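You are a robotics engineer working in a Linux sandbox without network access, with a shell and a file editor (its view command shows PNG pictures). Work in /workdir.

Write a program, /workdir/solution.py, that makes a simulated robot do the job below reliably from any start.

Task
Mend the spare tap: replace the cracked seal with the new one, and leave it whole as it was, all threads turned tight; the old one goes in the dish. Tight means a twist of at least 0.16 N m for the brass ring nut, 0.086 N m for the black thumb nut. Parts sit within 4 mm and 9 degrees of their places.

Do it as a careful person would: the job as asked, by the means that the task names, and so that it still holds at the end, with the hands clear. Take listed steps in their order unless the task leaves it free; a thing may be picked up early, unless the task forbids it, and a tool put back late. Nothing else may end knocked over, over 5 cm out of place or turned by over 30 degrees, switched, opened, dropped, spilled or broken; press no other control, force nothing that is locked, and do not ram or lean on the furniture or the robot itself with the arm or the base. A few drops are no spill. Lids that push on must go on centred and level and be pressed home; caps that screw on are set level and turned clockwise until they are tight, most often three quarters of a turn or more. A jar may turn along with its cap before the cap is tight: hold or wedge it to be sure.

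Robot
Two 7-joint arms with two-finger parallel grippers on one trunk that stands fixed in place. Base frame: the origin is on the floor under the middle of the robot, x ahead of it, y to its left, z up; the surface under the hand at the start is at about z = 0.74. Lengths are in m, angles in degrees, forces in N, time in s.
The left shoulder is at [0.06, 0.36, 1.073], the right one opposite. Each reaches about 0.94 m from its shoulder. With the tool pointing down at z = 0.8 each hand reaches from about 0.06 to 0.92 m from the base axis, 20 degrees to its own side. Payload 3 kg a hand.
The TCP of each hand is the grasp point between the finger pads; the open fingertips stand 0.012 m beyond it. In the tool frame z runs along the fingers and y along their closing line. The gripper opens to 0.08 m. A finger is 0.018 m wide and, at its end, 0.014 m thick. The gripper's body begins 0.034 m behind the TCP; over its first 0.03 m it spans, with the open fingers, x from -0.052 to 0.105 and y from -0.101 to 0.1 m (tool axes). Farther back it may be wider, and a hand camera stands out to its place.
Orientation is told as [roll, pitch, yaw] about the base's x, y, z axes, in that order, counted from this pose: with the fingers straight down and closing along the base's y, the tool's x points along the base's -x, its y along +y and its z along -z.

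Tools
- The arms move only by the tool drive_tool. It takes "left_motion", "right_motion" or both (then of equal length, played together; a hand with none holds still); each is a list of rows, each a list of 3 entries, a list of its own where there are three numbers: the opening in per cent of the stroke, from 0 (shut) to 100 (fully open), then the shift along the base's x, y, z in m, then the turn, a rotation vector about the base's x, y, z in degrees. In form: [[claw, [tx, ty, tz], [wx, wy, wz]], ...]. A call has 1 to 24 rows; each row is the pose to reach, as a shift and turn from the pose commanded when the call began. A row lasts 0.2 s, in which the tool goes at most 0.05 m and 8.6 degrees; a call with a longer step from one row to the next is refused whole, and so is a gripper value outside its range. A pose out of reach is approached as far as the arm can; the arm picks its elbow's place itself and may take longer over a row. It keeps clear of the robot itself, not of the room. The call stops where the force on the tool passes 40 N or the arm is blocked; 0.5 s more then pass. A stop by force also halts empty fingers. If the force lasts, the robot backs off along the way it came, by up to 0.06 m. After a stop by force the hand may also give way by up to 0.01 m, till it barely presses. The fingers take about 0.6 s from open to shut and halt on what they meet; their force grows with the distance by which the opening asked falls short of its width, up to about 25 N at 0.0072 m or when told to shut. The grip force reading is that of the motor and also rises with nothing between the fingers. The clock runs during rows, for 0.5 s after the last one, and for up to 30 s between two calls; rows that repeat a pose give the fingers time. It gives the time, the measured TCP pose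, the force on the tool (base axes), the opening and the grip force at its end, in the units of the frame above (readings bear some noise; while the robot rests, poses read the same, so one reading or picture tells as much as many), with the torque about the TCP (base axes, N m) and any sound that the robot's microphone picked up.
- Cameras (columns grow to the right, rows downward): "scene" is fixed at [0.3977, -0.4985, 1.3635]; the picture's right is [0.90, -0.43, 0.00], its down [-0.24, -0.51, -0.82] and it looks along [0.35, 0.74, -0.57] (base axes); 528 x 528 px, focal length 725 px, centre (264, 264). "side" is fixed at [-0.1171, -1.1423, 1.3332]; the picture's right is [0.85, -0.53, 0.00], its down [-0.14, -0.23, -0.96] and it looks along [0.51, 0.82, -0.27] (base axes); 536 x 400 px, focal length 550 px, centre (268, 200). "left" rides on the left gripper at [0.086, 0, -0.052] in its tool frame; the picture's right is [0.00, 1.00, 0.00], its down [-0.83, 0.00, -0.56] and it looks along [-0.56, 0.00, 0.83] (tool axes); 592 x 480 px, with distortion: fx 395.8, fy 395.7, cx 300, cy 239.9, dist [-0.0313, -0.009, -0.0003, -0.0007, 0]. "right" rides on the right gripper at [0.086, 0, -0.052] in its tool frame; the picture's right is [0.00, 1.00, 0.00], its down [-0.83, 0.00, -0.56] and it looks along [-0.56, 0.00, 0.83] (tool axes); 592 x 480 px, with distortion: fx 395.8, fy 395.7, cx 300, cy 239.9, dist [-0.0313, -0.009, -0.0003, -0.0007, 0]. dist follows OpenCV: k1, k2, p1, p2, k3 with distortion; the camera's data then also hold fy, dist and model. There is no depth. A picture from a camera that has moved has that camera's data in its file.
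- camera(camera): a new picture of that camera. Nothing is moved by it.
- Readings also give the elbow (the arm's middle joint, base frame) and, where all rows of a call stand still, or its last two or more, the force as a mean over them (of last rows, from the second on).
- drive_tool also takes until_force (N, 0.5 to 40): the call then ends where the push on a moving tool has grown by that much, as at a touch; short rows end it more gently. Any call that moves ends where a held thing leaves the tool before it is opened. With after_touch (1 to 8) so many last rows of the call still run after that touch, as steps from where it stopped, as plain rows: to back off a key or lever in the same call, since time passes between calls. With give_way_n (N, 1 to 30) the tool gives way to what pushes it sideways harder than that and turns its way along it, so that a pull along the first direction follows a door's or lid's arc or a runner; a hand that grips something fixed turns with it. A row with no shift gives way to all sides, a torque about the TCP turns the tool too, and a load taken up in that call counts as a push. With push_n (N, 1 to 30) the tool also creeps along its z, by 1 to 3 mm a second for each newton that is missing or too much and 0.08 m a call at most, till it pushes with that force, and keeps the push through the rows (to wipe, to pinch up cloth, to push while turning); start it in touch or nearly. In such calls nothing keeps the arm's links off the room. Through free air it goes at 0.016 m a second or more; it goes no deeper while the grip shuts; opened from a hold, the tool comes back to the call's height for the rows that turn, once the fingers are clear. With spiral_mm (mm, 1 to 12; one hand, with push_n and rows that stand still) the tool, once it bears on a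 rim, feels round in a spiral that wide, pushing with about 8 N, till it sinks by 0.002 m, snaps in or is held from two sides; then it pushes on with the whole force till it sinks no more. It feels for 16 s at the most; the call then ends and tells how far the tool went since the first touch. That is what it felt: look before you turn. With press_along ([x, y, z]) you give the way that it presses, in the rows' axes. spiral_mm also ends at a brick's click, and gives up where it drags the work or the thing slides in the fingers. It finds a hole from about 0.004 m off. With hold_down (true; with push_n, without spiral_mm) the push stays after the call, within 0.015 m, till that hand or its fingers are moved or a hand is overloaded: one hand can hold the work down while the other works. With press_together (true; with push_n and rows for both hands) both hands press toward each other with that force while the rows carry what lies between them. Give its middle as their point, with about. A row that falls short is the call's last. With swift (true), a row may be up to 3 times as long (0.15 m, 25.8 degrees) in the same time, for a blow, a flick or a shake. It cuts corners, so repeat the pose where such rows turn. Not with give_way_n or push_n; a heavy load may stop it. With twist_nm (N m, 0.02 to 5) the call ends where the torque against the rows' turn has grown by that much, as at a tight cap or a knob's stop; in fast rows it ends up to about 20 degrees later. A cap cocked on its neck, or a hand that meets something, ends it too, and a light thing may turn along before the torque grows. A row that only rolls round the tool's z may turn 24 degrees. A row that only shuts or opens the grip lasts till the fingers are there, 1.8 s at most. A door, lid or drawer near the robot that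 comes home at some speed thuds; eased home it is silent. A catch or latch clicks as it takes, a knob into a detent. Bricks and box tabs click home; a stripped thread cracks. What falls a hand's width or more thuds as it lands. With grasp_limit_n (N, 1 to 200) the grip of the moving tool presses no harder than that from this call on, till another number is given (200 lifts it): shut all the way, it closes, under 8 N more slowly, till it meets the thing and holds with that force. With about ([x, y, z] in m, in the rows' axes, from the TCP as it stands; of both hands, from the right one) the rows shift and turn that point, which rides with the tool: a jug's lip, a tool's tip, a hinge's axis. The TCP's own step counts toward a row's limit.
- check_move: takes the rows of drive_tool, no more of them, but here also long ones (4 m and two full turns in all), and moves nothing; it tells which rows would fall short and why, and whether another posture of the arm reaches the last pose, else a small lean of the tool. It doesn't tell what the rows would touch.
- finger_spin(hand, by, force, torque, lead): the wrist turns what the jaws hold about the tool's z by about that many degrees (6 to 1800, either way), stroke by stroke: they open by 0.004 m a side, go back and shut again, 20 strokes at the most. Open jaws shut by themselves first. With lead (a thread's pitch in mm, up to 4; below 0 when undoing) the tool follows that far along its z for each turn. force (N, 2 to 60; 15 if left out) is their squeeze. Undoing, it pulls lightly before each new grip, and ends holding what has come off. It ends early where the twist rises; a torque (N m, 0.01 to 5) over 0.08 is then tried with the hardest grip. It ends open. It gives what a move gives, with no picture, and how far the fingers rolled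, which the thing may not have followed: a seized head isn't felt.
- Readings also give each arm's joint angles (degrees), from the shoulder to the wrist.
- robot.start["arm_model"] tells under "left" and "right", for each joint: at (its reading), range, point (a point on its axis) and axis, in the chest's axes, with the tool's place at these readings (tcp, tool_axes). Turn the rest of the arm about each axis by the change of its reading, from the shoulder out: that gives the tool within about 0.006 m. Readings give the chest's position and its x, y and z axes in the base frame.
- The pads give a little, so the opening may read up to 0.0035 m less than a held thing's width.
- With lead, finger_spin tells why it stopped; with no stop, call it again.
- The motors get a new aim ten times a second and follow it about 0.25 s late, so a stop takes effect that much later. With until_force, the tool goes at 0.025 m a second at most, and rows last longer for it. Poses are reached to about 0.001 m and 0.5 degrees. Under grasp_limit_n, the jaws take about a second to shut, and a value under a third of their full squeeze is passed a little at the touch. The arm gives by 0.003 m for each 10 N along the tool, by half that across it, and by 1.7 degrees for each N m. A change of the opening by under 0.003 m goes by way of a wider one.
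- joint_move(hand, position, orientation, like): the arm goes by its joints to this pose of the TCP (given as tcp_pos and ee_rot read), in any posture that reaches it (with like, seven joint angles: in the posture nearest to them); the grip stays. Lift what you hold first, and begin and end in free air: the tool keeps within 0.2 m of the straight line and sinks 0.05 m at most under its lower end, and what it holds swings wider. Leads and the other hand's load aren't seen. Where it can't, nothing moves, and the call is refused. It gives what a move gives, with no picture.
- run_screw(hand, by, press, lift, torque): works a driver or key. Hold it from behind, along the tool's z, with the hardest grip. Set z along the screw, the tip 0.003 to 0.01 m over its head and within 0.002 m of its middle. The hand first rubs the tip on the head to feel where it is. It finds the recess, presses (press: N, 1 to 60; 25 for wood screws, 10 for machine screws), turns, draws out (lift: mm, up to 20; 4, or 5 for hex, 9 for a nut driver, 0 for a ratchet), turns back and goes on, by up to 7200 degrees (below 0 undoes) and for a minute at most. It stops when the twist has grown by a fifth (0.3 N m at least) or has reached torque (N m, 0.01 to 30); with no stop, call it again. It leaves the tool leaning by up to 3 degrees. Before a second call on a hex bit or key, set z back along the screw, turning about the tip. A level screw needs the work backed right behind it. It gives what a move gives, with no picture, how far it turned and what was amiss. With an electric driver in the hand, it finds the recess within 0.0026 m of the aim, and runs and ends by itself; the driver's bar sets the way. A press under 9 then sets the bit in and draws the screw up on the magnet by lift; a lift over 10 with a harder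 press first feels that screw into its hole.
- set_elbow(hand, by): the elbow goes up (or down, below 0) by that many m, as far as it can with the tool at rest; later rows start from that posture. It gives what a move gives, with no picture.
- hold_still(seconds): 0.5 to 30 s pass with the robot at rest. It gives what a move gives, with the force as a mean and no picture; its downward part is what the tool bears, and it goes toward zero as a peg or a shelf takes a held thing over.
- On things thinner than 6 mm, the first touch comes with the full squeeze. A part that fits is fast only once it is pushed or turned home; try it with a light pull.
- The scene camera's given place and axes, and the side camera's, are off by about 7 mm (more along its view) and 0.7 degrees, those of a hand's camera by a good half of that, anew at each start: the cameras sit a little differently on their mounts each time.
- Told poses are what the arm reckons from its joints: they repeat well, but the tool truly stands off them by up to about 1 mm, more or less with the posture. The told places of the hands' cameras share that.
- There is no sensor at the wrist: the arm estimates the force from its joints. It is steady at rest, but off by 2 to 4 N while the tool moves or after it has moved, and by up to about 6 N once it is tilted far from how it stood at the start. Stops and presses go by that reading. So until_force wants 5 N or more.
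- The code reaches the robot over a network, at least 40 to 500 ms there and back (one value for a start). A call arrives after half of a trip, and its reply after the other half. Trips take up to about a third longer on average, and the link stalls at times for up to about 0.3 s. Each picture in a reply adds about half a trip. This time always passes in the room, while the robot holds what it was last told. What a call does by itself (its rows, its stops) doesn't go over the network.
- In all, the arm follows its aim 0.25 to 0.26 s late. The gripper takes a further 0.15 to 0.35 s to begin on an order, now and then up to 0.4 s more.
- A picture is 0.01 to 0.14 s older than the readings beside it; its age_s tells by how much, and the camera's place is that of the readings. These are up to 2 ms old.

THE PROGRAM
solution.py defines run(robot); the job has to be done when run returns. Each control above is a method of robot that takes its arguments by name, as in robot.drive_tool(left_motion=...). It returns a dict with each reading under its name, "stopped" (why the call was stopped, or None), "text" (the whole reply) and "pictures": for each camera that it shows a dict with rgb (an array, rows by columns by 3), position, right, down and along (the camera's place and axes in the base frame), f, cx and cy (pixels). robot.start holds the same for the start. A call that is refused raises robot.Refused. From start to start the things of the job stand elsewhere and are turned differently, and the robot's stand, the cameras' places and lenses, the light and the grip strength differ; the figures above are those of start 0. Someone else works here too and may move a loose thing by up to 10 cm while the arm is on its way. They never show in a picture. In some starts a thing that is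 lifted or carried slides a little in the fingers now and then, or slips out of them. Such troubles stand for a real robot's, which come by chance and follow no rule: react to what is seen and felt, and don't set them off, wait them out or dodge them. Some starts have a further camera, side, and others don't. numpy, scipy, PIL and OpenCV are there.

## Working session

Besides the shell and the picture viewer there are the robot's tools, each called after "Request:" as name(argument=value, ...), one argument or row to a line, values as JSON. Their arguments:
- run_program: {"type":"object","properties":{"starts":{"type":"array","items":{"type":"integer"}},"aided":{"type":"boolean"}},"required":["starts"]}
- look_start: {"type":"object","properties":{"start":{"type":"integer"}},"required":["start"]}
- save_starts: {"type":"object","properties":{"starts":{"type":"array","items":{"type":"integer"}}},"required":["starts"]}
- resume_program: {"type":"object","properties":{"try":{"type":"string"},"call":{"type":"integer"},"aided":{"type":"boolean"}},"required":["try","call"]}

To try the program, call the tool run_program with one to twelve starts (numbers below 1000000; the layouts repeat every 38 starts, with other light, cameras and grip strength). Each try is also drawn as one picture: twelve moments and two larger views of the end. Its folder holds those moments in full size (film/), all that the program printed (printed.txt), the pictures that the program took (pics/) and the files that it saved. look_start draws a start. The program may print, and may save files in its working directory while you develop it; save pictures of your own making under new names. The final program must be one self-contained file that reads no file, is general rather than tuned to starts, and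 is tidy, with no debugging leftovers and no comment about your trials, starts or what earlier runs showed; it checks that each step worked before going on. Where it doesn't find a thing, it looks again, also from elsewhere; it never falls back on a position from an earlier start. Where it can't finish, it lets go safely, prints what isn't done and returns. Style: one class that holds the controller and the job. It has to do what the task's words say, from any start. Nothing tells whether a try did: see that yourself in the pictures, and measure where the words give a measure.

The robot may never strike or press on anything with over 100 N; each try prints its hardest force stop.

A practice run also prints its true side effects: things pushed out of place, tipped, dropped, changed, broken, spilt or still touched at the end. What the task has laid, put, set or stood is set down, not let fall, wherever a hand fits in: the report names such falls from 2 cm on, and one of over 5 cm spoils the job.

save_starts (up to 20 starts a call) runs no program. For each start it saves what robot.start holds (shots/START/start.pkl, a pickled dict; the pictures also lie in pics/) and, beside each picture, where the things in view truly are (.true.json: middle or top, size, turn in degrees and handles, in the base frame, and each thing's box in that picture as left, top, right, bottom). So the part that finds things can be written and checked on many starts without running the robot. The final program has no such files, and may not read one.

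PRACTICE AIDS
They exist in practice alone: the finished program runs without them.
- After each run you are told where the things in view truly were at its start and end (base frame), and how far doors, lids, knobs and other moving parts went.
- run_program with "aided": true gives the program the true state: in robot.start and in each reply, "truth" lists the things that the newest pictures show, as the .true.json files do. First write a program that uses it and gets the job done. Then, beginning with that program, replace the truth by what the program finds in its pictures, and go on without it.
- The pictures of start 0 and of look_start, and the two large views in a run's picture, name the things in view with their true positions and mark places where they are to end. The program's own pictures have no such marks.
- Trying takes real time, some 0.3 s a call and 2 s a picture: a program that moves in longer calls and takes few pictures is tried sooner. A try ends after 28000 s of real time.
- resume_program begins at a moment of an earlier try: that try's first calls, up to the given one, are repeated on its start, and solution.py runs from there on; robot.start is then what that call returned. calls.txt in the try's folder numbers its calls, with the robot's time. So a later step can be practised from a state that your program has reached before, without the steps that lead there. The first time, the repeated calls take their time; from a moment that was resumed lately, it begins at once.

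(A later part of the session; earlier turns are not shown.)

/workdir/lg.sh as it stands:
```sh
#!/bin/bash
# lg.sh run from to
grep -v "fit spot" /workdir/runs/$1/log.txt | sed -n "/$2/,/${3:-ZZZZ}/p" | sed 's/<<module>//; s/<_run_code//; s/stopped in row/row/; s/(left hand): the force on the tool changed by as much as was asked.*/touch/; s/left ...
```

Request:
run_program(
  starts=[3,0,24,17,33,37,74,16,18,19,21,22],
  aided=true,
)

```text
start 3: the program ran to its end; ended at 691 s after 155 calls; force stops 0; side effects: none; picture: runs/032_start3/film.png
truly, at the start (base frame, m): new seal middle [0.716, -0.037, 0.744], turned 103.0 degrees; swivel spout middle [0.759, 0.063, 0.814], turned -125.0 degrees; chrome handle middle [0.761, 0.115, 0.858], turned -90.0 degrees; brass ring nut middle [0.795, 0.115, 0.832], turned -90.0 degrees; chrome dome middle [0.795, 0.115, 0.845], turned -90.0 degrees; black thumb nut middle [0.795, 0.115, 0.871], turned -90.0 degrees; cracked seal middle [0.795, 0.115, 0.775], turned -90.0 degrees; dish inside top [0.741, 0.275, 0.744], turned -109.0 degrees; short siphon middle [0.76, -0.17, 0.827], turned -90.0 degrees; air valve middle [0.64, -0.19, 0.756], turned -90.0 degrees; wooden valve holder middle [0.64, -0.19, 0.748], turned -90.0 degrees; neck gasket middle [0.635, -0.285, 0.747], turned -90.0 degrees; pump chamber middle [0.725, -0.27, 0.764], turned -90.0 degrees; wooden siphon holder middle [0.76, -0.17, 0.77], turned -90.0 degrees; flask spout middle [0.616, -0.405, 0.751], turned -170.0 degrees; dish middle [0.741, 0.275, 0.751], turned -109.0 degrees
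truly, at the end (base frame, m): new seal middle [0.716, -0.037, 0.744], turned 103.0 degrees; swivel spout middle [0.634, 0.36, 0.774], turned -120.0 degrees; chrome handle middle [0.77, 0.395, 0.746], turned -90.0 degrees; brass ring nut middle [0.645, 0.265, 0.746], turned 150.0 degrees; chrome dome middle [0.625, -0.045, 0.746], turned -90.0 degrees; black thumb nut middle [0.635, 0.064, 0.747], turned -36.0 degrees; cracked seal middle [0.795, 0.115, 0.775], turned -90.0 degrees; dish inside top [0.741, 0.275, 0.744], turned -109.0 degrees; dish middle [0.741, 0.275, 0.751], turned -109.0 degrees; flask spout middle [0.616, -0.405, 0.751], turned -170.0 degrees; neck gasket middle [0.635, -0.285, 0.747], turned -90.0 degrees; small pump flask middle [0.76, -0.423, 0.817], turned -90.0 degrees
find the tap
plan where to lay the parts
take off the thumb nut
take off the handle
take off the dome
take off the ring nut
take off the spout
take off the old seal
  the fingers shut at 37 mm, not on the old seal
  the fingers shut at 37 mm, not on the old seal
  the fingers shut at 37 mm, not on the old seal
  the fingers shut at 37 mm, not on the old seal
  the fingers shut at 37 mm, not on the old seal
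  the fingers shut at 37 mm, not on the old seal
Not done: take off the old seal; put the old seal in the dish; fit the new seal; fit the spout; fit the ring nut; fit the dome; fit the handle; fit the thumb nut; see that the old seal is still in the dish
real 1093s cpu 46s sim 690s calls 155

start 0: the program ran to its end; ended at 593 s after 116 calls; force stops 0; side effects: none; picture: runs/032_start0/film.png
truly, at the start (base frame, m): new seal middle [0.781, -0.02, 0.744], turned -22.0 degrees; swivel spout middle [0.759, 0.063, 0.814], turned -125.0 degrees; chrome handle middle [0.761, 0.115, 0.858], turned -90.0 degrees; brass ring nut middle [0.795, 0.115, 0.832], turned -90.0 degrees; chrome dome middle [0.795, 0.115, 0.845], turned -90.0 degrees; black thumb nut middle [0.795, 0.115, 0.871], turned -90.0 degrees; cracked seal middle [0.795, 0.115, 0.775], turned -90.0 degrees; dish inside top [0.776, 0.256, 0.744], turned -88.0 degrees; short siphon middle [0.76, -0.17, 0.827], turned -90.0 degrees; air valve middle [0.64, -0.19, 0.756], turned -90.0 degrees; wooden valve holder middle [0.64, -0.19, 0.748], turned -90.0 degrees; wooden siphon holder middle [0.76, -0.17, 0.77], turned -90.0 degrees; pump chamber middle [0.725, -0.27, 0.764], turned -90.0 degrees; neck gasket middle [0.635, -0.285, 0.747], turned -90.0 degrees; dish middle [0.776, 0.256, 0.751], turned -88.0 degrees
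truly, at the end (base frame, m): new seal middle [0.781, -0.02, 0.744], turned -22.0 degrees; swivel spout middle [0.759, 0.063, 0.814], turned -125.0 degrees; chrome handle middle [0.661, 0.305, 0.746], turned -90.0 degrees; brass ring nut middle [0.788, 0.167, 0.762], turned 44.0 degrees; chrome dome middle [0.795, 0.405, 0.746], turned -90.0 degrees; black thumb nut middle [0.603, 0.095, 0.747], turned -36.0 degrees; cracked seal middle [0.795, 0.115, 0.775], turned -90.0 degrees; dish inside top [0.776, 0.273, 0.744], turned -90.0 degrees; flask spout middle [0.616, -0.405, 0.751], turned -170.0 degrees; dish middle [0.776, 0.273, 0.751], turned -90.0 degrees; neck gasket middle [0.635, -0.285, 0.747], turned -90.0 degrees; small pump flask middle [0.76, -0.423, 0.817], turned -90.0 degrees
truly, parts that move: door lever turns from 0 (shut) to 40 (open) degrees: -0 at the start, -0 to -0 on the way, -0 at the end
find the tap
plan where to lay the parts
take off the thumb nut
take off the handle
take off the dome
take off the ring nut
  the ring nut slipped out of the fingers
  there is no room to take hold of the ring nut
  there is no room to take hold of the ring nut
  there is no room to take hold of the ring nut
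  there is no room to take hold of the ring nut
  there is no room to take hold of the ring nut
Not done: take off the ring nut; take off the spout; take off the old seal; put the old seal in the dish; fit the new seal; fit the spout; fit the ring nut; fit the dome; fit the handle; fit the thumb nut; see that the old seal is still in the dish
real 971s cpu 45s sim 592s calls 116

start 24: the program ran to its end; ended at 1326 s after 344 calls; force stops 1, the hardest at 40 N; side effects: none; picture: runs/032_start24/film.png
truly, at the start (base frame, m): new seal middle [0.744, -0.083, 0.744], turned -39.0 degrees; swivel spout middle [0.759, 0.063, 0.814], turned -125.0 degrees; chrome handle middle [0.761, 0.115, 0.858], turned -90.0 degrees; brass ring nut middle [0.795, 0.115, 0.832], turned -90.0 degrees; chrome dome middle [0.795, 0.115, 0.845], turned -90.0 degrees; black thumb nut middle [0.795, 0.115, 0.871], turned -90.0 degrees; cracked seal middle [0.795, 0.115, 0.775], turned -90.0 degrees; dish inside top [0.644, 0.169, 0.744], turned 62.0 degrees; short siphon middle [0.76, -0.17, 0.827], turned -90.0 degrees; air valve middle [0.64, -0.19, 0.756], turned -90.0 degrees; neck gasket middle [0.635, -0.285, 0.747], turned -90.0 degrees; wooden valve holder middle [0.64, -0.19, 0.748], turned -90.0 degrees; pump chamber middle [0.725, -0.27, 0.764], turned -90.0 degrees; small pump flask middle [0.76, -0.424, 0.817], turned -90.0 degrees; flask spout middle [0.616, -0.405, 0.751], turned -170.0 degrees; wooden siphon holder middle [0.76, -0.17, 0.77], turned -90.0 degrees
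truly, at the end (base frame, m): new seal middle [0.795, 0.114, 0.776], turned 52.0 degrees; swivel spout middle [0.758, 0.063, 0.813], turned -126.0 degrees; chrome handle middle [0.761, 0.115, 0.858], turned -91.0 degrees; brass ring nut middle [0.795, 0.115, 0.832], turned 29.0 degrees; chrome dome middle [0.795, 0.115, 0.845], turned -91.0 degrees; black thumb nut middle [0.795, 0.115, 0.871], turned -20.0 degrees; cracked seal middle [0.647, 0.169, 0.748], turned 65.0 degrees; dish inside top [0.644, 0.169, 0.744], turned 62.0 degrees; dish middle [0.644, 0.169, 0.751], turned 62.0 degrees; flask spout middle [0.616, -0.405, 0.751], turned -170.0 degrees; neck gasket middle [0.635, -0.285, 0.747], turned -90.0 degrees; small pump flask middle [0.76, -0.424, 0.817], turned -90.0 degrees
truly, parts that move: door lever turns from 0 (shut) to 40 (open) degrees: -0 at the start, -0 to -0 on the way, -0 at the end
find the tap
plan where to lay the parts
take off the thumb nut
take off the handle
take off the dome
take off the ring nut
take off the spout
take off the old seal
  the fingers shut at 37 mm, not on the old seal
  the fingers shut at 37 mm, not on the old seal
put the old seal in the dish
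fit the new seal
fit the spout
fit the ring nut
fit the dome
fit the handle
  the handle could not be picked up
fit the thumb nut
see that the old seal is still in the dish
The tap is mended.
real 1927s cpu 66s sim 1326s calls 344

start 17: the program ran to its end; ended at 1411 s after 327 calls; force stops 0; side effects: none; picture: runs/032_start17/film.png
truly, at the start (base frame, m): new seal middle [0.699, 0.102, 0.744], turned -89.0 degrees; swivel spout middle [0.759, 0.113, 0.814], turned -125.0 degrees; chrome handle middle [0.761, 0.165, 0.858], turned -90.0 degrees; brass ring nut middle [0.795, 0.165, 0.832], turned -90.0 degrees; chrome dome middle [0.795, 0.165, 0.845], turned -90.0 degrees; black thumb nut middle [0.795, 0.165, 0.871], turned -90.0 degrees; cracked seal middle [0.795, 0.165, 0.775], turned -90.0 degrees; dish inside top [0.679, 0.278, 0.744], turned 23.0 degrees; air valve middle [0.64, -0.14, 0.756], turned -90.0 degrees; wooden valve holder middle [0.64, -0.14, 0.748], turned -90.0 degrees; short siphon middle [0.76, -0.12, 0.827], turned -90.0 degrees; dish middle [0.679, 0.278, 0.751], turned 23.0 degrees; neck gasket middle [0.635, -0.235, 0.747], turned -90.0 degrees
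truly, at the end (base frame, m): new seal middle [0.795, 0.165, 0.776], turned -58.0 degrees; swivel spout middle [0.759, 0.113, 0.813], turned -124.0 degrees; chrome handle middle [0.761, 0.165, 0.858], turned -90.0 degrees; brass ring nut middle [0.795, 0.165, 0.832], turned -92.0 degrees; chrome dome middle [0.795, 0.165, 0.845], turned -90.0 degrees; black thumb nut middle [0.795, 0.165, 0.871], turned -20.0 degrees; cracked seal middle [0.678, 0.279, 0.748], turned -158.0 degrees; dish inside top [0.679, 0.278, 0.744], turned 23.0 degrees; dish middle [0.679, 0.278, 0.751], turned 23.0 degrees; flask spout middle [0.616, -0.355, 0.751], turned -170.0 degrees; red plunger middle [0.645, -0.56, 0.752], turned -90.0 degrees; small pump flask middle [0.76, -0.373, 0.817], turned -90.0 degrees; pump bellows middle [0.71, -0.48, 0.76], turned -90.0 degrees
truly, parts that move: door lever turns from 0 (shut) to 40 (open) degrees: -0 at the start, -0 to -0 on the way, -0 at the end
find the tap
plan where to lay the parts
take off the thumb nut
take off the handle
take off the dome
take off the ring nut
take off the spout
take off the old seal
put the old seal in the dish
fit the new seal
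fit the spout
fit the ring nut
fit the dome
fit the handle
  the handle slipped out of the fingers
fit the thumb nut
see that the old seal is still in the dish
The tap is mended.
real 2056s cpu 64s sim 1410s calls 327

start 33: the program ran to its end; ended at 1275 s after 313 calls; force stops 1, the hardest at 40 N; side effects: none; picture: runs/032_start33/film.png
truly, at the start (base frame, m): new seal middle [0.661, 0.064, 0.744], turned -135.0 degrees; swivel spout middle [0.759, 0.063, 0.814], turned -125.0 degrees; chrome handle middle [0.761, 0.115, 0.858], turned -90.0 degrees; brass ring nut middle [0.795, 0.115, 0.832], turned -90.0 degrees; chrome dome middle [0.795, 0.115, 0.845], turned -90.0 degrees; black thumb nut middle [0.795, 0.115, 0.871], turned -90.0 degrees; cracked seal middle [0.795, 0.115, 0.775], turned -90.0 degrees; dish inside top [0.682, 0.193, 0.744], turned -115.0 degrees; short siphon middle [0.76, -0.17, 0.827], turned -90.0 degrees; air valve middle [0.64, -0.19, 0.756], turned -90.0 degrees; wooden valve holder middle [0.64, -0.19, 0.748], turned -90.0 degrees; door lever middle [0.489, 0.772, 1.021], turned to -0.0 degrees (shut 0.0, open 40.0); wooden siphon holder middle [0.76, -0.17, 0.77], turned -90.0 degrees; pump chamber middle [0.725, -0.27, 0.764], turned -90.0 degrees; dish middle [0.682, 0.193, 0.751], turned -115.0 degrees; neck gasket middle [0.635, -0.285, 0.747], turned -90.0 degrees
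truly, at the end (base frame, m): new seal middle [0.795, 0.115, 0.776], turned -40.0 degrees; swivel spout middle [0.759, 0.063, 0.813], turned -125.0 degrees; chrome handle middle [0.761, 0.115, 0.858], turned -91.0 degrees; brass ring nut middle [0.795, 0.115, 0.832], turned 30.0 degrees; chrome dome middle [0.795, 0.115, 0.845], turned -90.0 degrees; black thumb nut middle [0.795, 0.115, 0.871], turned -29.0 degrees; cracked seal middle [0.679, 0.194, 0.748], turned -118.0 degrees; dish inside top [0.682, 0.193, 0.744], turned -115.0 degrees; dish middle [0.682, 0.193, 0.751], turned -115.0 degrees; flask spout middle [0.616, -0.405, 0.751], turned -170.0 degrees; neck gasket middle [0.635, -0.285, 0.747], turned -90.0 degrees; small pump flask middle [0.76, -0.423, 0.817], turned -90.0 degrees
truly, parts that move: door lever turns from 0 (shut) to 40 (open) degrees: -0 at the start, -0 to -0 on the way, -0 at the end
find the tap
plan where to lay the parts
take off the thumb nut
take off the handle
take off the dome
take off the ring nut
take off the spout
take off the old seal
put the old seal in the dish
fit the new seal
fit the spout
fit the ring nut
fit the dome
fit the handle
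fit the thumb nut
see that the old seal is still in the dish
The tap is mended.
real 1926s cpu 58s sim 1275s calls 313

start 37: the program ran to its end; ended at 1385 s after 327 calls; force stops 0; side effects: none; picture: runs/032_start37/film.png
truly, at the start (base frame, m): new seal middle [0.682, -0.033, 0.744], turned 84.0 degrees; swivel spout middle [0.759, 0.063, 0.814], turned -125.0 degrees; chrome handle middle [0.761, 0.115, 0.858], turned -90.0 degrees; brass ring nut middle [0.795, 0.115, 0.832], turned -90.0 degrees; chrome dome middle [0.795, 0.115, 0.845], turned -90.0 degrees; black thumb nut middle [0.795, 0.115, 0.871], turned -90.0 degrees; cracked seal middle [0.795, 0.115, 0.775], turned -90.0 degrees; dish inside top [0.678, 0.259, 0.744], turned -57.0 degrees; short siphon middle [0.76, -0.17, 0.827], turned -90.0 degrees; air valve middle [0.64, -0.19, 0.756], turned -90.0 degrees; wooden valve holder middle [0.64, -0.19, 0.748], turned -90.0 degrees; neck gasket middle [0.635, -0.285, 0.747], turned -90.0 degrees; pump chamber middle [0.725, -0.27, 0.764], turned -90.0 degrees; wooden siphon holder middle [0.76, -0.17, 0.77], turned -90.0 degrees; flask spout middle [0.616, -0.405, 0.751], turned -170.0 degrees; small pump flask middle [0.76, -0.424, 0.817], turned -90.0 degrees
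truly, at the end (base frame, m): new seal middle [0.795, 0.114, 0.776], turned 79.0 degrees; swivel spout middle [0.758, 0.063, 0.813], turned -126.0 degrees; chrome handle middle [0.761, 0.115, 0.858], turned -91.0 degrees; brass ring nut middle [0.795, 0.115, 0.832], turned -153.0 degrees; chrome dome middle [0.795, 0.115, 0.845], turned -50.0 degrees; black thumb nut middle [0.795, 0.115, 0.871], turned -32.0 degrees; cracked seal middle [0.678, 0.256, 0.748], turned -45.0 degrees; dish inside top [0.678, 0.259, 0.744], turned -57.0 degrees; dish middle [0.678, 0.259, 0.751], turned -57.0 degrees; flask spout middle [0.616, -0.405, 0.751], turned -170.0 degrees; neck gasket middle [0.635, -0.285, 0.747], turned -90.0 degrees; small pump flask middle [0.76, -0.424, 0.817], turned -90.0 degrees
truly, parts that move: door lever turns from 0 (shut) to 40 (open) degrees: -0 at the start, -0 to -0 on the way, -0 at the end
find the tap
plan where to lay the parts
take off the thumb nut
take off the handle
take off the dome
  the dome slipped out of the fingers
take off the ring nut
take off the spout
take off the old seal
put the old seal in the dish
fit the new seal
fit the spout
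fit the ring nut
fit the dome
fit the handle
fit the thumb nut
see that the old seal is still in the dish
The tap is mended.
real 2062s cpu 61s sim 1384s calls 327

start 74: the program ran to its end; ended at 1288 s after 327 calls; force stops 0; side effects: none; picture: runs/032_start74/film.png
truly, at the start (base frame, m): new seal middle [0.676, 0.146, 0.744], turned 136.0 degrees; swivel spout middle [0.809, 0.163, 0.814], turned -125.0 degrees; chrome handle middle [0.811, 0.215, 0.858], turned -90.0 degrees; brass ring nut middle [0.845, 0.215, 0.832], turned -90.0 degrees; chrome dome middle [0.845, 0.215, 0.845], turned -90.0 degrees; black thumb nut middle [0.845, 0.215, 0.871], turned -90.0 degrees; cracked seal middle [0.845, 0.215, 0.775], turned -90.0 degrees; dish inside top [0.714, 0.284, 0.744], turned -83.0 degrees; short siphon middle [0.81, -0.07, 0.827], turned -90.0 degrees; air valve middle [0.69, -0.09, 0.756], turned -90.0 degrees; wooden valve holder middle [0.69, -0.09, 0.748], turned -90.0 degrees; dish middle [0.714, 0.284, 0.751], turned -83.0 degrees; neck gasket middle [0.685, -0.185, 0.747], turned -90.0 degrees
truly, at the end (base frame, m): new seal middle [0.845, 0.215, 0.776], turned 125.0 degrees; swivel spout middle [0.809, 0.163, 0.813], turned -125.0 degrees; chrome handle middle [0.811, 0.215, 0.858], turned -91.0 degrees; brass ring nut middle [0.845, 0.215, 0.832], turned 30.0 degrees; chrome dome middle [0.845, 0.215, 0.845], turned -70.0 degrees; black thumb nut middle [0.845, 0.215, 0.871], turned -13.0 degrees; cracked seal middle [0.715, 0.284, 0.748], turned 100.0 degrees; dish inside top [0.715, 0.284, 0.744], turned -83.0 degrees; dish middle [0.715, 0.284, 0.751], turned -83.0 degrees; flask spout middle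 [0.666, -0.305, 0.751], turned -170.0 degrees
truly, parts that move: door lever turns from 0 (shut) to 40 (open) degrees: -0 at the start, -0 to -0 on the way, -0 at the end
find the tap
plan where to lay the parts
take off the thumb nut
take off the handle
take off the dome
take off the ring nut
take off the spout
take off the old seal
  the fingers shut at 38 mm, not on the old seal
  the fingers shut at 38 mm, not on the old seal
put the old seal in the dish
fit the new seal
fit the spout
fit the ring nut
fit the dome
fit the handle
fit the thumb nut
see that the old seal is still in the dish
The tap is mended.
real 1885s cpu 63s sim 1288s calls 327

start 16: the program ran to its end; ended at 1282 s after 320 calls; force stops 3, the hardest at 40 N; side effects: none; picture: runs/032_start16/film.png
truly, at the start (base frame, m): new seal middle [0.642, 0.155, 0.744], turned -34.0 degrees; swivel spout middle [0.759, 0.063, 0.814], turned -125.0 degrees; chrome handle middle [0.761, 0.115, 0.858], turned -90.0 degrees; brass ring nut middle [0.795, 0.115, 0.832], turned -90.0 degrees; chrome dome middle [0.795, 0.115, 0.845], turned -90.0 degrees; black thumb nut middle [0.795, 0.115, 0.871], turned -90.0 degrees; cracked seal middle [0.795, 0.115, 0.775], turned -90.0 degrees; dish inside top [0.711, 0.292, 0.744], turned -72.0 degrees; short siphon middle [0.76, -0.17, 0.827], turned -90.0 degrees; air valve middle [0.64, -0.19, 0.756], turned -90.0 degrees; wooden valve holder middle [0.64, -0.19, 0.748], turned -90.0 degrees; wooden siphon holder middle [0.76, -0.17, 0.77], turned -90.0 degrees; pump chamber middle [0.725, -0.27, 0.764], turned -90.0 degrees; neck gasket middle [0.635, -0.285, 0.747], turned -90.0 degrees; dish middle [0.711, 0.292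, 0.751], turned -72.0 degrees; flask leaflet middle [0.957, -0.245, 0.883], turned -90.0 degrees
truly, at the end (base frame, m): new seal middle [0.795, 0.115, 0.776], turned -79.0 degrees; swivel spout middle [0.759, 0.063, 0.813], turned -125.0 degrees; chrome handle middle [0.761, 0.115, 0.858], turned -90.0 degrees; brass ring nut middle [0.795, 0.115, 0.832], turned 29.0 degrees; chrome dome middle [0.795, 0.115, 0.845], turned -100.0 degrees; black thumb nut middle [0.795, 0.115, 0.871], turned -21.0 degrees; cracked seal middle [0.714, 0.294, 0.748], turned 110.0 degrees; dish inside top [0.711, 0.292, 0.744], turned -71.0 degrees; dish middle [0.711, 0.292, 0.751], turned -71.0 degrees; flask spout middle [0.616, -0.405, 0.751], turned -170.0 degrees; neck gasket middle [0.635, -0.285, 0.747], turned -90.0 degrees; small pump flask middle [0.76, -0.423, 0.817], turned -90.0 degrees
truly, parts that move: door lever turns from 0 (shut) to 40 (open) degrees: -0 at the start, -0 to -0 on the way, -0 at the end
find the tap
plan where to lay the parts
take off the thumb nut
take off the handle
take off the dome
take off the ring nut
take off the spout
take off the old seal
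  the fingers shut at 37 mm, not on the old seal
put the old seal in the dish
fit the new seal
fit the spout
fit the ring nut
fit the dome
fit the handle
fit the thumb nut
see that the old seal is still in the dish
The tap is mended.
real 1833s cpu 57s sim 1282s calls 320

start 18: the program ran to its end; ended at 1319 s after 312 calls; force stops 0; side effects: none; picture: runs/032_start18/film.png
truly, at the start (base frame, m): new seal middle [0.663, 0.008, 0.744], turned -149.0 degrees; swivel spout middle [0.759, 0.113, 0.814], turned -125.0 degrees; chrome handle middle [0.761, 0.165, 0.858], turned -90.0 degrees; brass ring nut middle [0.795, 0.165, 0.832], turned -90.0 degrees; chrome dome middle [0.795, 0.165, 0.845], turned -90.0 degrees; black thumb nut middle [0.795, 0.165, 0.871], turned -90.0 degrees; cracked seal middle [0.795, 0.165, 0.775], turned -90.0 degrees; dish inside top [0.798, 0.362, 0.744], turned -102.0 degrees; short siphon middle [0.76, -0.12, 0.827], turned -90.0 degrees; air valve middle [0.64, -0.14, 0.756], turned -90.0 degrees; pump chamber middle [0.725, -0.22, 0.764], turned -90.0 degrees; small pump flask middle [0.76, -0.374, 0.817], turned -90.0 degrees; neck gasket middle [0.635, -0.235, 0.747], turned -90.0 degrees; wooden valve holder middle [0.64, -0.14, 0.748], turned -90.0 degrees; wooden siphon holder middle [0.76, -0.12, 0.77], turned -90.0 degrees; flask leaflet middle [0.957, -0.195, 0.883], turned -90.0 degrees
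truly, at the end (base frame, m): new seal middle [0.795, 0.165, 0.776], turned -110.0 degrees; swivel spout middle [0.758, 0.113, 0.813], turned -126.0 degrees; chrome handle middle [0.761, 0.165, 0.858], turned -91.0 degrees; brass ring nut middle [0.795, 0.165, 0.832], turned -153.0 degrees; chrome dome middle [0.795, 0.165, 0.845], turned -90.0 degrees; black thumb nut middle [0.795, 0.165, 0.871], turned 153.0 degrees; cracked seal middle [0.796, 0.361, 0.748], turned -106.0 degrees; dish inside top [0.798, 0.362, 0.744], turned -102.0 degrees; flask spout middle [0.616, -0.355, 0.751], turned -170.0 degrees; dish middle [0.798, 0.362, 0.751], turned -102.0 degrees; red plunger middle [0.645, -0.56, 0.752], turned -90.0 degrees; small pump flask middle [0.76, -0.374, 0.817], turned -90.0 degrees; pump bellows middle [0.71, -0.48, 0.76], turned -90.0 degrees
find the tap
plan where to lay the parts
take off the thumb nut
take off the handle
take off the dome
take off the ring nut
take off the spout
take off the old seal
put the old seal in the dish
fit the new seal
fit the spout
fit the ring nut
fit the dome
fit the handle
fit the thumb nut
see that the old seal is still in the dish
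The tap is mended.
real 1894s cpu 62s sim 1319s calls 312

start 19: the program ran to its end; ended at 816 s after 213 calls; force stops 0; side effects: none; picture: runs/032_start19/film.png
truly, at the start (base frame, m): new seal middle [0.671, 0.068, 0.744], turned -119.0 degrees; swivel spout middle [0.759, 0.063, 0.814], turned -125.0 degrees; chrome handle middle [0.761, 0.115, 0.858], turned -90.0 degrees; brass ring nut middle [0.795, 0.115, 0.832], turned -90.0 degrees; chrome dome middle [0.795, 0.115, 0.845], turned -90.0 degrees; black thumb nut middle [0.795, 0.115, 0.871], turned -90.0 degrees; cracked seal middle [0.795, 0.115, 0.775], turned -90.0 degrees; dish inside top [0.703, 0.275, 0.744], turned 60.0 degrees; short siphon middle [0.76, -0.17, 0.827], turned -90.0 degrees; air valve middle [0.64, -0.19, 0.756], turned -90.0 degrees; door lever middle [0.489, 0.772, 1.021], turned to -0.0 degrees (shut 0.0, open 40.0); wooden valve holder middle [0.64, -0.19, 0.748], turned -90.0 degrees; dish middle [0.703, 0.275, 0.751], turned 60.0 degrees; neck gasket middle [0.635, -0.285, 0.747], turned -90.0 degrees
truly, at the end (base frame, m): new seal middle [0.795, 0.115, 0.775], turned -149.0 degrees; swivel spout middle [0.715, -0.091, 0.774], turned -118.0 degrees; chrome handle middle [0.629, 0.167, 0.746], turned -130.0 degrees; brass ring nut middle [0.795, 0.385, 0.746], turned -30.0 degrees; chrome dome middle [0.615, -0.005, 0.746], turned -90.0 degrees; black thumb nut middle [0.795, 0.275, 0.747], turned -36.0 degrees; cracked seal middle [0.7, 0.275, 0.748], turned -118.0 degrees; dish inside top [0.704, 0.275, 0.744], turned 60.0 degrees; dish middle [0.704, 0.275, 0.751], turned 60.0 degrees; flask spout middle [0.616, -0.405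, 0.751], turned -170.0 degrees; neck gasket middle [0.635, -0.285, 0.747], turned -90.0 degrees; small pump flask middle [0.76, -0.423, 0.817], turned -90.0 degrees
truly, parts that move: door lever turns from 0 (shut) to 40 (open) degrees: -0 at the start, -0 to -0 on the way, -0 at the end
find the tap
plan where to lay the parts
take off the thumb nut
take off the handle
take off the dome
take off the ring nut
take off the spout
take off the old seal
put the old seal in the dish
fit the new seal
fit the spout
  there is no room to take hold of the spout
  there is no room to take hold of the spout
  there is no room to take hold of the spout
  there is no room to take hold of the spout
  there is no room to take hold of the spout
  there is no room to take hold of the spout
Not done: fit the spout; fit the ring nut; fit the dome; fit the handle; fit the thumb nut; see that the old seal is still in the dish
real 1339s cpu 85s sim 816s calls 213

start 21: the program ran to its end; ended at 1354 s after 307 calls; force stops 0; side effects: none; picture: runs/032_start21/film.png
truly, at the start (base frame, m): new seal middle [0.657, -0.009, 0.744], turned 147.0 degrees; swivel spout middle [0.759, 0.113, 0.814], turned -125.0 degrees; chrome handle middle [0.761, 0.165, 0.858], turned -90.0 degrees; brass ring nut middle [0.795, 0.165, 0.832], turned -90.0 degrees; chrome dome middle [0.795, 0.165, 0.845], turned -90.0 degrees; black thumb nut middle [0.795, 0.165, 0.871], turned -90.0 degrees; cracked seal middle [0.795, 0.165, 0.775], turned -90.0 degrees; dish inside top [0.78, 0.31, 0.744], turned -89.0 degrees; air valve middle [0.64, -0.14, 0.756], turned -90.0 degrees; wooden valve holder middle [0.64, -0.14, 0.748], turned -90.0 degrees; short siphon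 middle [0.76, -0.12, 0.827], turned -90.0 degrees; dish middle [0.78, 0.31, 0.751], turned -89.0 degrees; neck gasket middle [0.635, -0.235, 0.747], turned -90.0 degrees
truly, at the end (base frame, m): new seal middle [0.795, 0.165, 0.776], turned 145.0 degrees; swivel spout middle [0.757, 0.114, 0.813], turned -127.0 degrees; chrome handle middle [0.761, 0.165, 0.858], turned -91.0 degrees; brass ring nut middle [0.795, 0.165, 0.832], turned 90.0 degrees; chrome dome middle [0.795, 0.165, 0.845], turned -85.0 degrees; black thumb nut middle [0.795, 0.165, 0.871], turned -9.0 degrees; cracked seal middle [0.779, 0.307, 0.748], turned -71.0 degrees; dish inside top [0.78, 0.31, 0.744], turned -89.0 degrees; flask spout middle [0.616, -0.355, 0.751], turned -170.0 degrees; dish middle [0.78, 0.31, 0.751], turned -89.0 degrees; red plunger middle [0.645, -0.56, 0.752], turned -90.0 degrees; small pump flask middle [0.76, -0.373, 0.817], turned -90.0 degrees; pump bellows middle [0.71, -0.48, 0.76], turned -90.0 degrees
truly, parts that move: door lever turns from 0 (shut) to 40 (open) degrees: -0 at the start, -0 to -0 on the way, -0 at the end
find the tap
plan where to lay the parts
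take off the thumb nut
take off the handle
take off the dome
take off the ring nut
take off the spout
take off the old seal
put the old seal in the dish
  the fingers shut at 0 mm, not on the old seal
fit the new seal
fit the spout
fit the ring nut
fit the dome
fit the handle
fit the thumb nut
see that the old seal is still in the dish
The tap is mended.
real 1950s cpu 60s sim 1354s calls 307

start 22: the program ran to its end; ended at 703 s after 152 calls; force stops 0; side effects: none; picture: runs/032_start22/film.png
truly, at the start (base frame, m): new seal middle [0.725, -0.034, 0.744], turned 31.0 degrees; swivel spout middle [0.759, 0.063, 0.814], turned -125.0 degrees; chrome handle middle [0.761, 0.115, 0.858], turned -90.0 degrees; brass ring nut middle [0.795, 0.115, 0.832], turned -90.0 degrees; chrome dome middle [0.795, 0.115, 0.845], turned -90.0 degrees; black thumb nut middle [0.795, 0.115, 0.871], turned -90.0 degrees; cracked seal middle [0.795, 0.115, 0.775], turned -90.0 degrees; dish inside top [0.785, 0.282, 0.744], turned -77.0 degrees; short siphon middle [0.76, -0.17, 0.827], turned -90.0 degrees; air valve middle [0.64, -0.19, 0.756], turned -90.0 degrees; pump chamber middle [0.725, -0.27, 0.764], turned -90.0 degrees; wooden valve holder middle [0.64, -0.19, 0.748], turned -90.0 degrees; neck gasket middle [0.635, -0.285, 0.747], turned -90.0 degrees; wooden siphon holder middle [0.76, -0.17, 0.77], turned -90.0 degrees; small pump flask middle [0.76, -0.423, 0.817], turned -90.0 degrees; flask leaflet middle [0.957, -0.245, 0.883], turned -90.0 degrees
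truly, at the end (base frame, m): new seal middle [0.725, -0.034, 0.744], turned 31.0 degrees; swivel spout middle [0.594, -0.007, 0.774], turned -101.0 degrees; chrome handle middle [0.671, 0.395, 0.746], turned -90.0 degrees; brass ring nut middle [0.604, 0.324, 0.746], turned -10.0 degrees; chrome dome middle [0.665, 0.105, 0.746], turned -110.0 degrees; black thumb nut middle [0.674, 0.296, 0.747], turned -36.0 degrees; cracked seal middle [0.795, 0.115, 0.775], turned -90.0 degrees; dish inside top [0.785, 0.282, 0.744], turned -77.0 degrees; flask spout middle [0.616, -0.405, 0.751], turned -170.0 degrees; dish middle [0.785, 0.282, 0.751], turned -77.0 degrees; neck gasket middle [0.635, -0.285, 0.747], turned -90.0 degrees; small pump flask middle [0.76, -0.423, 0.817], turned -90.0 degrees
truly, parts that move: door lever turns from 0 (shut) to 40 (open) degrees: -0 at the start, -0 to -0 on the way, -0 at the end
find the tap
plan where to lay the parts
take off the thumb nut
take off the handle
take off the dome
take off the ring nut
take off the spout
take off the old seal
  the fingers shut at 37 mm, not on the old seal
  the fingers shut at 37 mm, not on the old seal
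  the fingers shut at 37 mm, not on the old seal
  the fingers shut at 37 mm, not on the old seal
  the fingers shut at 37 mm, not on the old seal
  the fingers shut at 37 mm, not on the old seal
Not done: take off the old seal; put the old seal in the dish; fit the new seal; fit the spout; fit the ring nut; fit the dome; fit the handle; fit the thumb nut; see that the old seal is still in the dish
real 1092s cpu 46s sim 703s calls 152
```

```bash
cd /workdir && ./lg.sh 032_start3 "take off the old seal" "fingers shut" | head -40; for s in 24 33 16; do echo "== $s"; grep -B3 -A2 "STOP.*\(40\|passed\|blocked\)" runs/032_start$s/log.txt | grep -v "fit " | grep -v "as much as was asked" | cut -c1-260 | head -24; done
```

```text
== take off the old seal
#105 590s move n24 p[675.1 163.7 940.9] r[0 -0.1 40.4] F[-0 -0 -2] Tz0.10 w64.7 
#106 594s move n14 p[792.9 117.5 912.4] r[0.3 50 120.2] F[-1 -1 -1] Tz0.14 w64.7 
#107 LOOK look<take_from_post<take
 fit match SEAL [795.9 112.7 771.2] y0 t0.1 q0.26 d[0.2 -0.5 -1]
 fit match SEAL [796.2 112 771.6] y-0 t2.4 q0.27 d[0.6 -1.1 -0.6]
 fit match SEAL [796.7 115 778.9] y0 t1.3 q0.31 d[1.1 1.8 0.7]
 fit match SEAL [797.5 114.2 784.4] y-0 t1.8 q0.30 d[1.9 1 0.2]
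 fit match SEAL [794.1 112.3 789.4] y0 t1.3 q0.34 d[-1.6 -0.8 -0.8]
 fit match SEAL [795.7 112.9 797.7] y-0 t0.8 q0.30 d[0.1 -0.3 1.5]
 fit match SEAL [795.5 113 802.7] y-0 t1.2 q0.36 d[-0.1 -0.2 0.5]
 fit match SEAL [795.3 113 807.7] y-0 t4 q0.33 d[-0.3 -0.1 -0.5]
 fit match SEAL [795.4 113.7 814.2] y0 t2.1 q0.39 d[-0.3 0.5 0]
 fit match SEAL [795.4 113.9 818.8] y0.1 t5.2 q0.35 d[-0.2 0.8 -1.4]
 fit match SEAL [796.6 112.3 825.9] y0.1 t3.7 q0.31 d[1 -0.9 -0.3]
 fit match SEAL [797.2 112.7 832.3] y0 t2.3 q0.27 d[1.6 -0.4 0.1]
 fit match SEAL [798 112.7 837] y0.1 t3.4 q0.26 d[2.3 -0.5 -1.2]
 fit match SEAL [797.7 114.9 844.7] y0 t2.8 q0.20 d[2.1 1.7 0.5]
 fit match SEAL [793.7 114.8 850.1] y-0 t1.9 q0.18 d[-1.9 1.7 -0.1]
 fit match SEAL [793.3 114.6 854.9] y-0 t2.4 q0.17 d[-2.3 1.4 -1.3]
 fit match SEAL [795.1 114.1 862] y-0 t3 q0.20 d[-0.6 0.9 -0.2]
 fit match SEAL [796 116.4 866.7] y-0 t2.1 q0.19 d[0.3 3.3 -1.5]
 fit match SEAL [794.4 116.4 875] y-0 t0.2 q0.18 d[-1.2 3.3 0.8]
#108 596s move n4 p[793.2 118.1 850.5] r[0.3 50 120.2] F[-2 -1 -1] Tz0.32 w64.7 
#109 598s feel n6 p[792.6 117.6 829.5] r[0.3 50 120.2] F[-2 -0 1] Tz0.36 w64.7 
#110 600s shut n1 grasp=200 p[792.7 117.7 829.6] r[0.3 50 120.2] F[-0 0 1] Tz0.18 w37.4 
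#111 601s set_opening n1 p[792.7 117.7 829.5] r[0.3 50 120.2] F[-2 -1 0] Tz0.36 w64.4 
== the fingers shut at 37 mm, not on the old seal
== Not done: take off the old seal; put the old seal in the dish; fit the new seal; fit the spout; fit the ring nut; fit the dome; fit the handle; fit
#152 679s set_opening n1 p[793 117.6 830.6] r[-0.1 49.9 119.9] F[-1 -2 -0] Tz0.31 w76.3 
#153 684s back_off<withdraw n12 until=20 p[792.9 118.4 941.2] r[0 49.9 119.9] F[-1 -0 -2] Tz0.05 w76.3 
#154 685s set_opening<withdraw n1 p[792.8 118.4 941] r[0 49.9 119.9] F[-1 -1 -2] Tz0.06 w80 
#155 690s move n23 p[499.3 300.6 1059.5] r[0 0.2 0.1] F[1 -2 -2] Tz0.04 w80 
tap [795.6 113.2 741.2] y-0 t0 mount [1.9 3.5 6.3] {'handle': '[795.6 113.2 853.2] y-179.9 t0', 'spout': '[795.6 113.2 781.2] y-124.9 t0'}
== real 1093s cpu 46s sim 690s calls 155
== 24
      T cracked seal [735 275 770] y-92.0 t1 foot 0.765
#129 625s feel<set_down<park left_=7 until=7.0 p[732.5 279.0 756.4] r[0.4 49.6 120.2] F[2 -3 2] Tz0.21 w47.8  
      T cracked seal [735 274 745] y-92.0 t1 foot 0.74
#130 626s set_opening<let_go<set_down left_=1 p[731.5 279.4 754.9] r[0.3 49.6 120.2] F[0 -0 0] Tz0.20 w65.0  STOP stopped in row 1 (left hand): the force on the tool passed its limit at 40 N (the readings
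      T cracked seal [735 274 744] y-92.0 t0 foot 0.74
#131 627s move<set_down<park left_=3 p[731.7 279.5 830.3] r[0.3 49.6 120.2] F[1 -2 -1] Tz0.01 w65.0  
== 33
      T brass ring nut [794 115 846] y30.0 t0 foot 0.84
#196 757s wiggle<lower_onto_post<put_on_post left_=24 p[794.0 113.2 852.3] r[-0.2 -0.4 60.4] F[-0 1 -1] Tz-0.05 w44.5  
      T brass ring nut [795 115 844] y30.0 t0 foot 0.838
#197 759s wiggle<lower_onto_post<put_on_post left_=24 p[794.0 113.8 851.3] r[0.3 -0.3 60.4] F[0 0 -0] Tz0.07 w44.5  STOP stopped in row 5 (left hand): the force on the tool passed its limit at 40 N (the readings
      T brass ring nut [795 115 843] y30.0 t1 foot 0.836
#198 759s feel<lower_onto_post<put_on_post left_=1 until=7.0 p[794.1 113.7 849.9] r[-0.1 -0.2 60.4] F[1 -1 1] Tz-0.08 w44.5  
== 16
      T chrome handle [751 385 771] y-90.0 t0 foot 0.765
#56 290s feel<set_down<park left_=7 until=7.0 p[785.7 385.4 754.4] r[0.2 2.4 -0.1] F[-1 -1 -1] Tz0.05 w27.1  
      T chrome handle [751 385 746] y-90.0 t0 foot 0.74
#57 292s set_opening<let_go<set_down left_=1 p[785.5 385.5 753.3] r[0.2 2.4 -0.1] F[-2 -0 -1] Tz0.07 w43.0  STOP stopped in row 1 (left hand): the force on the tool passed its limit at 40 N (the readings
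#58 293s move<set_down<park left_=3 p[785.5 385.4 828.4] r[0.2 2.4 -0.1] F[-1 -1 -3] Tz-0.16 w43.0  
#59 LOOK look<park<remove
--
#105 575s move<take_from_post<take left_=4 p[792.9 120.2 843.2] r[-0.2 50.0 119.9] F[-2 -1 -1] Tz-0.05 w64.7  
#106 576s feel<take_from_post<take left_=5 until=7.0 p[793.0 120.2 823.7] r[-0.2 50.0 119.9] F[-1 0 -3] Tz0.01 w64.7  
#107 578s shut<close_on<take_from_post left_=1 grasp=200 p[792.5 119.9 823.7] r[-0.1 50.0 119.8] F[-0 0 -3] Tz0.01 w37.4  STOP stopped in row 1 (left hand): the force on the tool passed its limit at 40 N (the readings
#108 579s set_opening<close_on<take_from_post left_=1 p[792.5 119.9 823.6] r[-0.1 50.0 119.8] F[-1 0 -2] Tz-0.03 w64.3  
==   the fingers shut at 37 mm, not on the old seal
--
      T brass ring nut [795 114 846] y30.0 t0 foot 0.84
#203 768s wiggle<lower_onto_post<put_on_post left_=24 p[794.6 113.0 851.9] r[-0.4 0.0 59.8] F[0 -1 -2] Tz-0.05 w44.3  
      T brass ring nut [795 114 844] y30.0 t0 foot 0.838
#204 769s wiggle<lower_onto_post<put_on_post left_=24 p[795.0 114.3 851.0] r[0.0 -0.2 59.9] F[-1 0 -2] Tz0.06 w44.3  STOP stopped in row 5 (left hand): the force on the tool passed its limit at 40 N (the readings
      T brass ring nut [795 115 843] y30.0 t0 foot 0.837
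#205 770s feel<lower_onto_post<put_on_post left_=1 until=7.0 p[794.4 114.2 849.7] r[-0.3 0.1 59.9] F[0 2 -2] Tz0.05 w44.3  
```

```bash
cd /workdir && for s in 0 17 37; do echo "== $s"; n=$(grep -n "slipped" runs/032_start$s/log.txt | head -1 | cut -d: -f1); sed -n "$((n-16)),$((n+40))p" runs/032_start$s/log.txt | grep -v "fit spot\|fit match\|fit pointing\|fit resem" | cut -c1-240 | sed 's/\.0\b//g; s/<<module>//' | head -26; done
```

```text
== 0
#75 327s move<take_from_post<take left_=4 p[795 116.1 860.4] r[-0.1 0 -60] F[1 -0 0] Tz0.05 w66  
#76 329s feel<take_from_post<take left_=6 until=7 p[795 116 840.4] r[-0.1 0 -60] F[-0 -0 -0] Tz0.12 w66  
#77 397s spin<undo<take_from_post by=-1200 lead=-1.5 torqu=0.7 p[795 115.1 843.4] r[0.5 -0.4 90.5] F[0 -1 -2] Tz0.07 w67.6 ['fingers rolled: -870'] 
      T brass ring nut [795 115 836] y60 t0 foot 0.83
#78 461s spin<undo<take_from_post by=-1200 lead=-1.5 torqu=0.7 p[795.3 115.3 847.3] r[0.3 0.1 90.9] F[-0 0 -1] Tz0.01 w67.6 ['fingers rolled: -720'] 
      T brass ring nut [795 115 839] y61 t0 foot 0.833
#79 523s spin<undo<take_from_post by=-1200 lead=-1.5 torqu=0.7 p[795 115 854.8] r[-0.2 0.3 91] F[0 -2 -2] Tz-0.06 w44.6 ['fingers rolled: -720'] STOP it has come off its thread and is still held
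      T brass ring nut [795 116 846] y61 t1 foot 0.84
#80 524s shut<close_on<take_from_post left_=1 grasp=200 p[795 115 854.6] r[-0.2 0.3 91] F[0 -1 -3] Tz-0.04 w44.4  
#81 527s take_from_post<take<remove left_=11 until=14 p[794.8 115.1 909] r[-0.2 0.3 91] F[1 -0 -2] Tz0.00 w44.4  
      T brass ring nut [795 116 900] y61 t1 foot 0.894
#82 530s move<travel<set_down left_=17 p[751.1 275.6 909.7] r[-0.1 0.2 40.7] F[1 -1 0] Tz0.14 w0 ['heard: thud'] STOP stopped in row 9 (left hand): the held thing left the tool; the commanded pose is now the 
      T brass ring nut [788 167 762] y44 t0 foot 0.756
      T dish [776 273 751] y-90 t0 foot 0.74
==   the ring nut slipped out of the fingers
#83 532s set_opening<back_off left_=1 p[751.7 273.3 909.6] r[-0.2 0.3 40.7] F[0 -1 -1] Tz-0.02 w12  
#84 534s back_off<_run_code left_=4 until=20 p[751.5 273.9 940.2] r[-0.2 0.2 40.7] F[-1 0 -2] Tz0.03 w12  
#85 537s move<travel<search left_=11 p[605.6 204.2 1029.8] r[0 -0.2 0.1] F[1 -1 1] Tz0.08 w12  
#86 LOOK look<search<take
#87 541s move<travel<inspect left_=10 p[769.1 172.3 909.7] r[0.1 0.5 -14.5] F[0 -1 -2] Tz0.04 w12  
#88 LOOK look<inspect<search
==   there is no room to take hold of the ring nut
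#89 543s set_opening<back_off left_=1 p[768.9 172.4 910.2] r[0.1 0.4 -14.5] F[0 -1 -1] Tz0.04 w24  
#90 545s back_off<_run_code left_=4 until=20 p[769 173.1 940.7] r[0.1 0.4 -14.5] F[0 -0 -0] Tz-0.07 w24  
#91 547s move<travel<search left_=10 p[604.8 206.4 1030.6] r[0.1 -0.2 -0.2] F[1 -0 -0] Tz0.05 w24  
#92 LOOK look<search<take
== 17
#238 1061s move<check_seat<install left_=3 p[794.1 164.8 920.2] r[0.1 -0.5 0.1] F[-2 -1 -1] Tz0.00 w62.1  
#239 LOOK look<check_seat<install
== fit the handle
#240 1066s move<travel<pick left_=13 p[643.8 184 828.9] r[0 0.3 60] F[-2 -0 -0] Tz-0.16 w50.2  
#241 LOOK look<pick<fetch
#242 1068s move<pick<fetch left_=3 p[644.2 184 774.6] r[0.1 0.3 60] F[-2 -2 -2] Tz0.03 w43.2  
#243 1070s feel<pick<fetch left_=6 until=7 p[643.9 183.6 754] r[0 -0.2 60] F[-2 -0 -0] Tz0.10 w43.2  
#244 1072s shut<close_on<pick left_=1 grasp=200 p[643.9 183.5 754.1] r[0 -0.2 60] F[-2 -0 -1] Tz0.07 w27  
#245 1073s move<pick<fetch left_=2 p[644.1 183.3 784.6] r[0 -0.2 60] F[-2 -1 -0] Tz-0.05 w0  
      T chrome handle [630 157 746] y-30 t0 foot 0.74
==   the handle slipped out of the fingers
#246 1074s set_opening<back_off left_=1 p[644 183.4 784.4] r[0 -0.2 60] F[-2 -1 -0] Tz-0.09 w11.9  
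#247 1081s back_off<_run_code left_=16 until=20 p[644.2 184 939.1] r[0 -0.2 60] F[-2 -0 -2] Tz-0.18 w11.9  
#248 1087s move<travel<search left_=24 p[686.8 170.5 989] r[-0.3 -0.1 -110.2] F[-2 1 0] Tz-0.09 w11.9  
#249 1090s move<travel<search left_=11 p[704.2 164.7 989.3] r[-0.2 0.2 -179.8] F[-2 -2 1] Tz-0.07 w11.9  
#250 LOOK look<search<fetch
#251 1102s move<travel<inspect left_=24 p[616.4 174.7 910.3] r[0 0 -18.5] F[-2 0 -1] Tz-0.14 w11.9  
#252 1103s move<travel<inspect left_=1 p[616.4 174.7 910] r[0 -0.1 -18.5] F[-2 0 -1] Tz0.00 w11.9  
#253 LOOK look<inspect<search
#254 1108s move<travel<pick left_=15 p[645.5 186.7 828.6] r[-0.1 0.2 60.1] F[-2 -1 -2] Tz-0.23 w50  
#255 LOOK look<pick<fetch
#256 1110s move<pick<fetch left_=3 p[646.4 186.2 774] r[-0.1 0.2 60.6] F[-2 -0 -1] Tz-0.07 w42.9  
#257 1112s feel<pick<fetch left_=5 until=7 p[646.5 185.6 753.9] r[-0.1 0.2 60.1] F[-2 -0 -1] Tz0.00 w42.9  
#258 1114s shut<close_on<pick left_=1 grasp=200 p[646.6 185.8 753.7] r[-0.1 0.2 60.1] F[-2 0 -1] Tz0.04 w27  
#259 1115s move<pick<fetch left_=2 p[646 185.7 783.7] r[0 0 60] F[-2 0 -0] Tz-0.03 w27  
      T chrome handle [629 157 776] y-30 t0 foot 0.769
== 37
== take off the dome
#60 310s move<travel<take_from_post left_=13 p[794.7 115.2 908.5] r[-0.2 -0.1 -0.1] F[1 -1 0] Tz-0.12 w61.9  
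#61 LOOK look<take_from_post<take
#62 312s move<take_from_post<take left_=3 p[795.1 115.5 871.7] r[-0.2 -0.1 -0.1] F[0 -2 0] Tz-0.04 w61.9  
#63 314s feel<take_from_post<take left_=6 until=7 p[795.1 115.2 852.2] r[0.3 -0.1 -0.1] F[-0 -1 0] Tz-0.03 w61.9  
#64 316s shut<close_on<take_from_post left_=1 grasp=200 p[795.2 115.1 851] r[0.3 0 -0.1] F[0 -1 -1] Tz-0.09 w46.2 ['heard: pop'] 
      T chrome dome [795 115 844] y-90 t0 foot 0.838
#65 319s take_from_post<take<remove left_=12 until=14 p[795.3 115.1 908.8] r[0.3 -0.1 -0.1] F[-0 -0 -1] Tz-0.23 w46.2  
      T chrome dome [795 115 902] y-90 t0 foot 0.896
#66 324s move<travel<set_down left_=11 p[605.6 5.2 827.6] r[0.4 0.1 19.9] F[2 -0 -1] Tz-0.12 w0  STOP stopped in row 11 (left hand): the held thing left the tool; the commanded pose is now the
      T chrome dome [602 13 746] y-70 t0 foot 0.74
==   the dome slipped out of the fingers
#67 326s set_opening<back_off left_=1 p[605.6 5.2 827.6] r[0.4 0 19.9] F[1 -1 -1] Tz-0.13 w12  
#68 331s back_off<_run_code left_=12 until=20 p[605.3 5.5 939.5] r[0.4 0 19.9] F[2 -0 -0] Tz-0.16 w12  
#69 337s move<travel<search left_=24 p[692.9 102.2 989.3] r[-0.2 -0.1 -156.1] F[-0 -1 -2] Tz0.12 w12  
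#70 338s move<travel<search left_=5 p[705 115.1 989.4] r[-0.2 0 179.9] F[0 -0 -2] Tz0.03 w12  
#71 LOOK look<search<take
#72 345s move<travel<inspect left_=23 p[585.9 23.8 909.1] r[0 0.1 -32.5] F[1 -2 -1] Tz-0.24 w12  
#73 LOOK look<inspect<search
#74 349s move<travel<pick left_=10 p[601.9 13.5 829] r[0 0.1 0] F[-0 0 1] Tz-0.19 w62.6  
#75 LOOK look<pick<take
#76 351s move<pick<take left_=3 p[602.3 13 773.4] r[0 0.1 0] F[0 -2 -2] Tz-0.09 w62.6  
#77 352s feel<pick<take left_=5 until=7 p[603 13.3 753.9] r[0 0.1 0] F[0 -1 -1] Tz-0.22 w62.6  
#78 354s shut<close_on<pick left_=1 grasp=200 p[602.4 13.4 754.2] r[0 -0.3 0] F[1 -1 -1] Tz-0.21 w46  
      T chrome dome [602 14 747] y-70 t0 foot 0.74
#79 356s move<pick<take left_=2 p[602.6 13.3 783.3] r[0 -0.3 0.1] F[1 -2 -1] Tz-0.15 w46  
```

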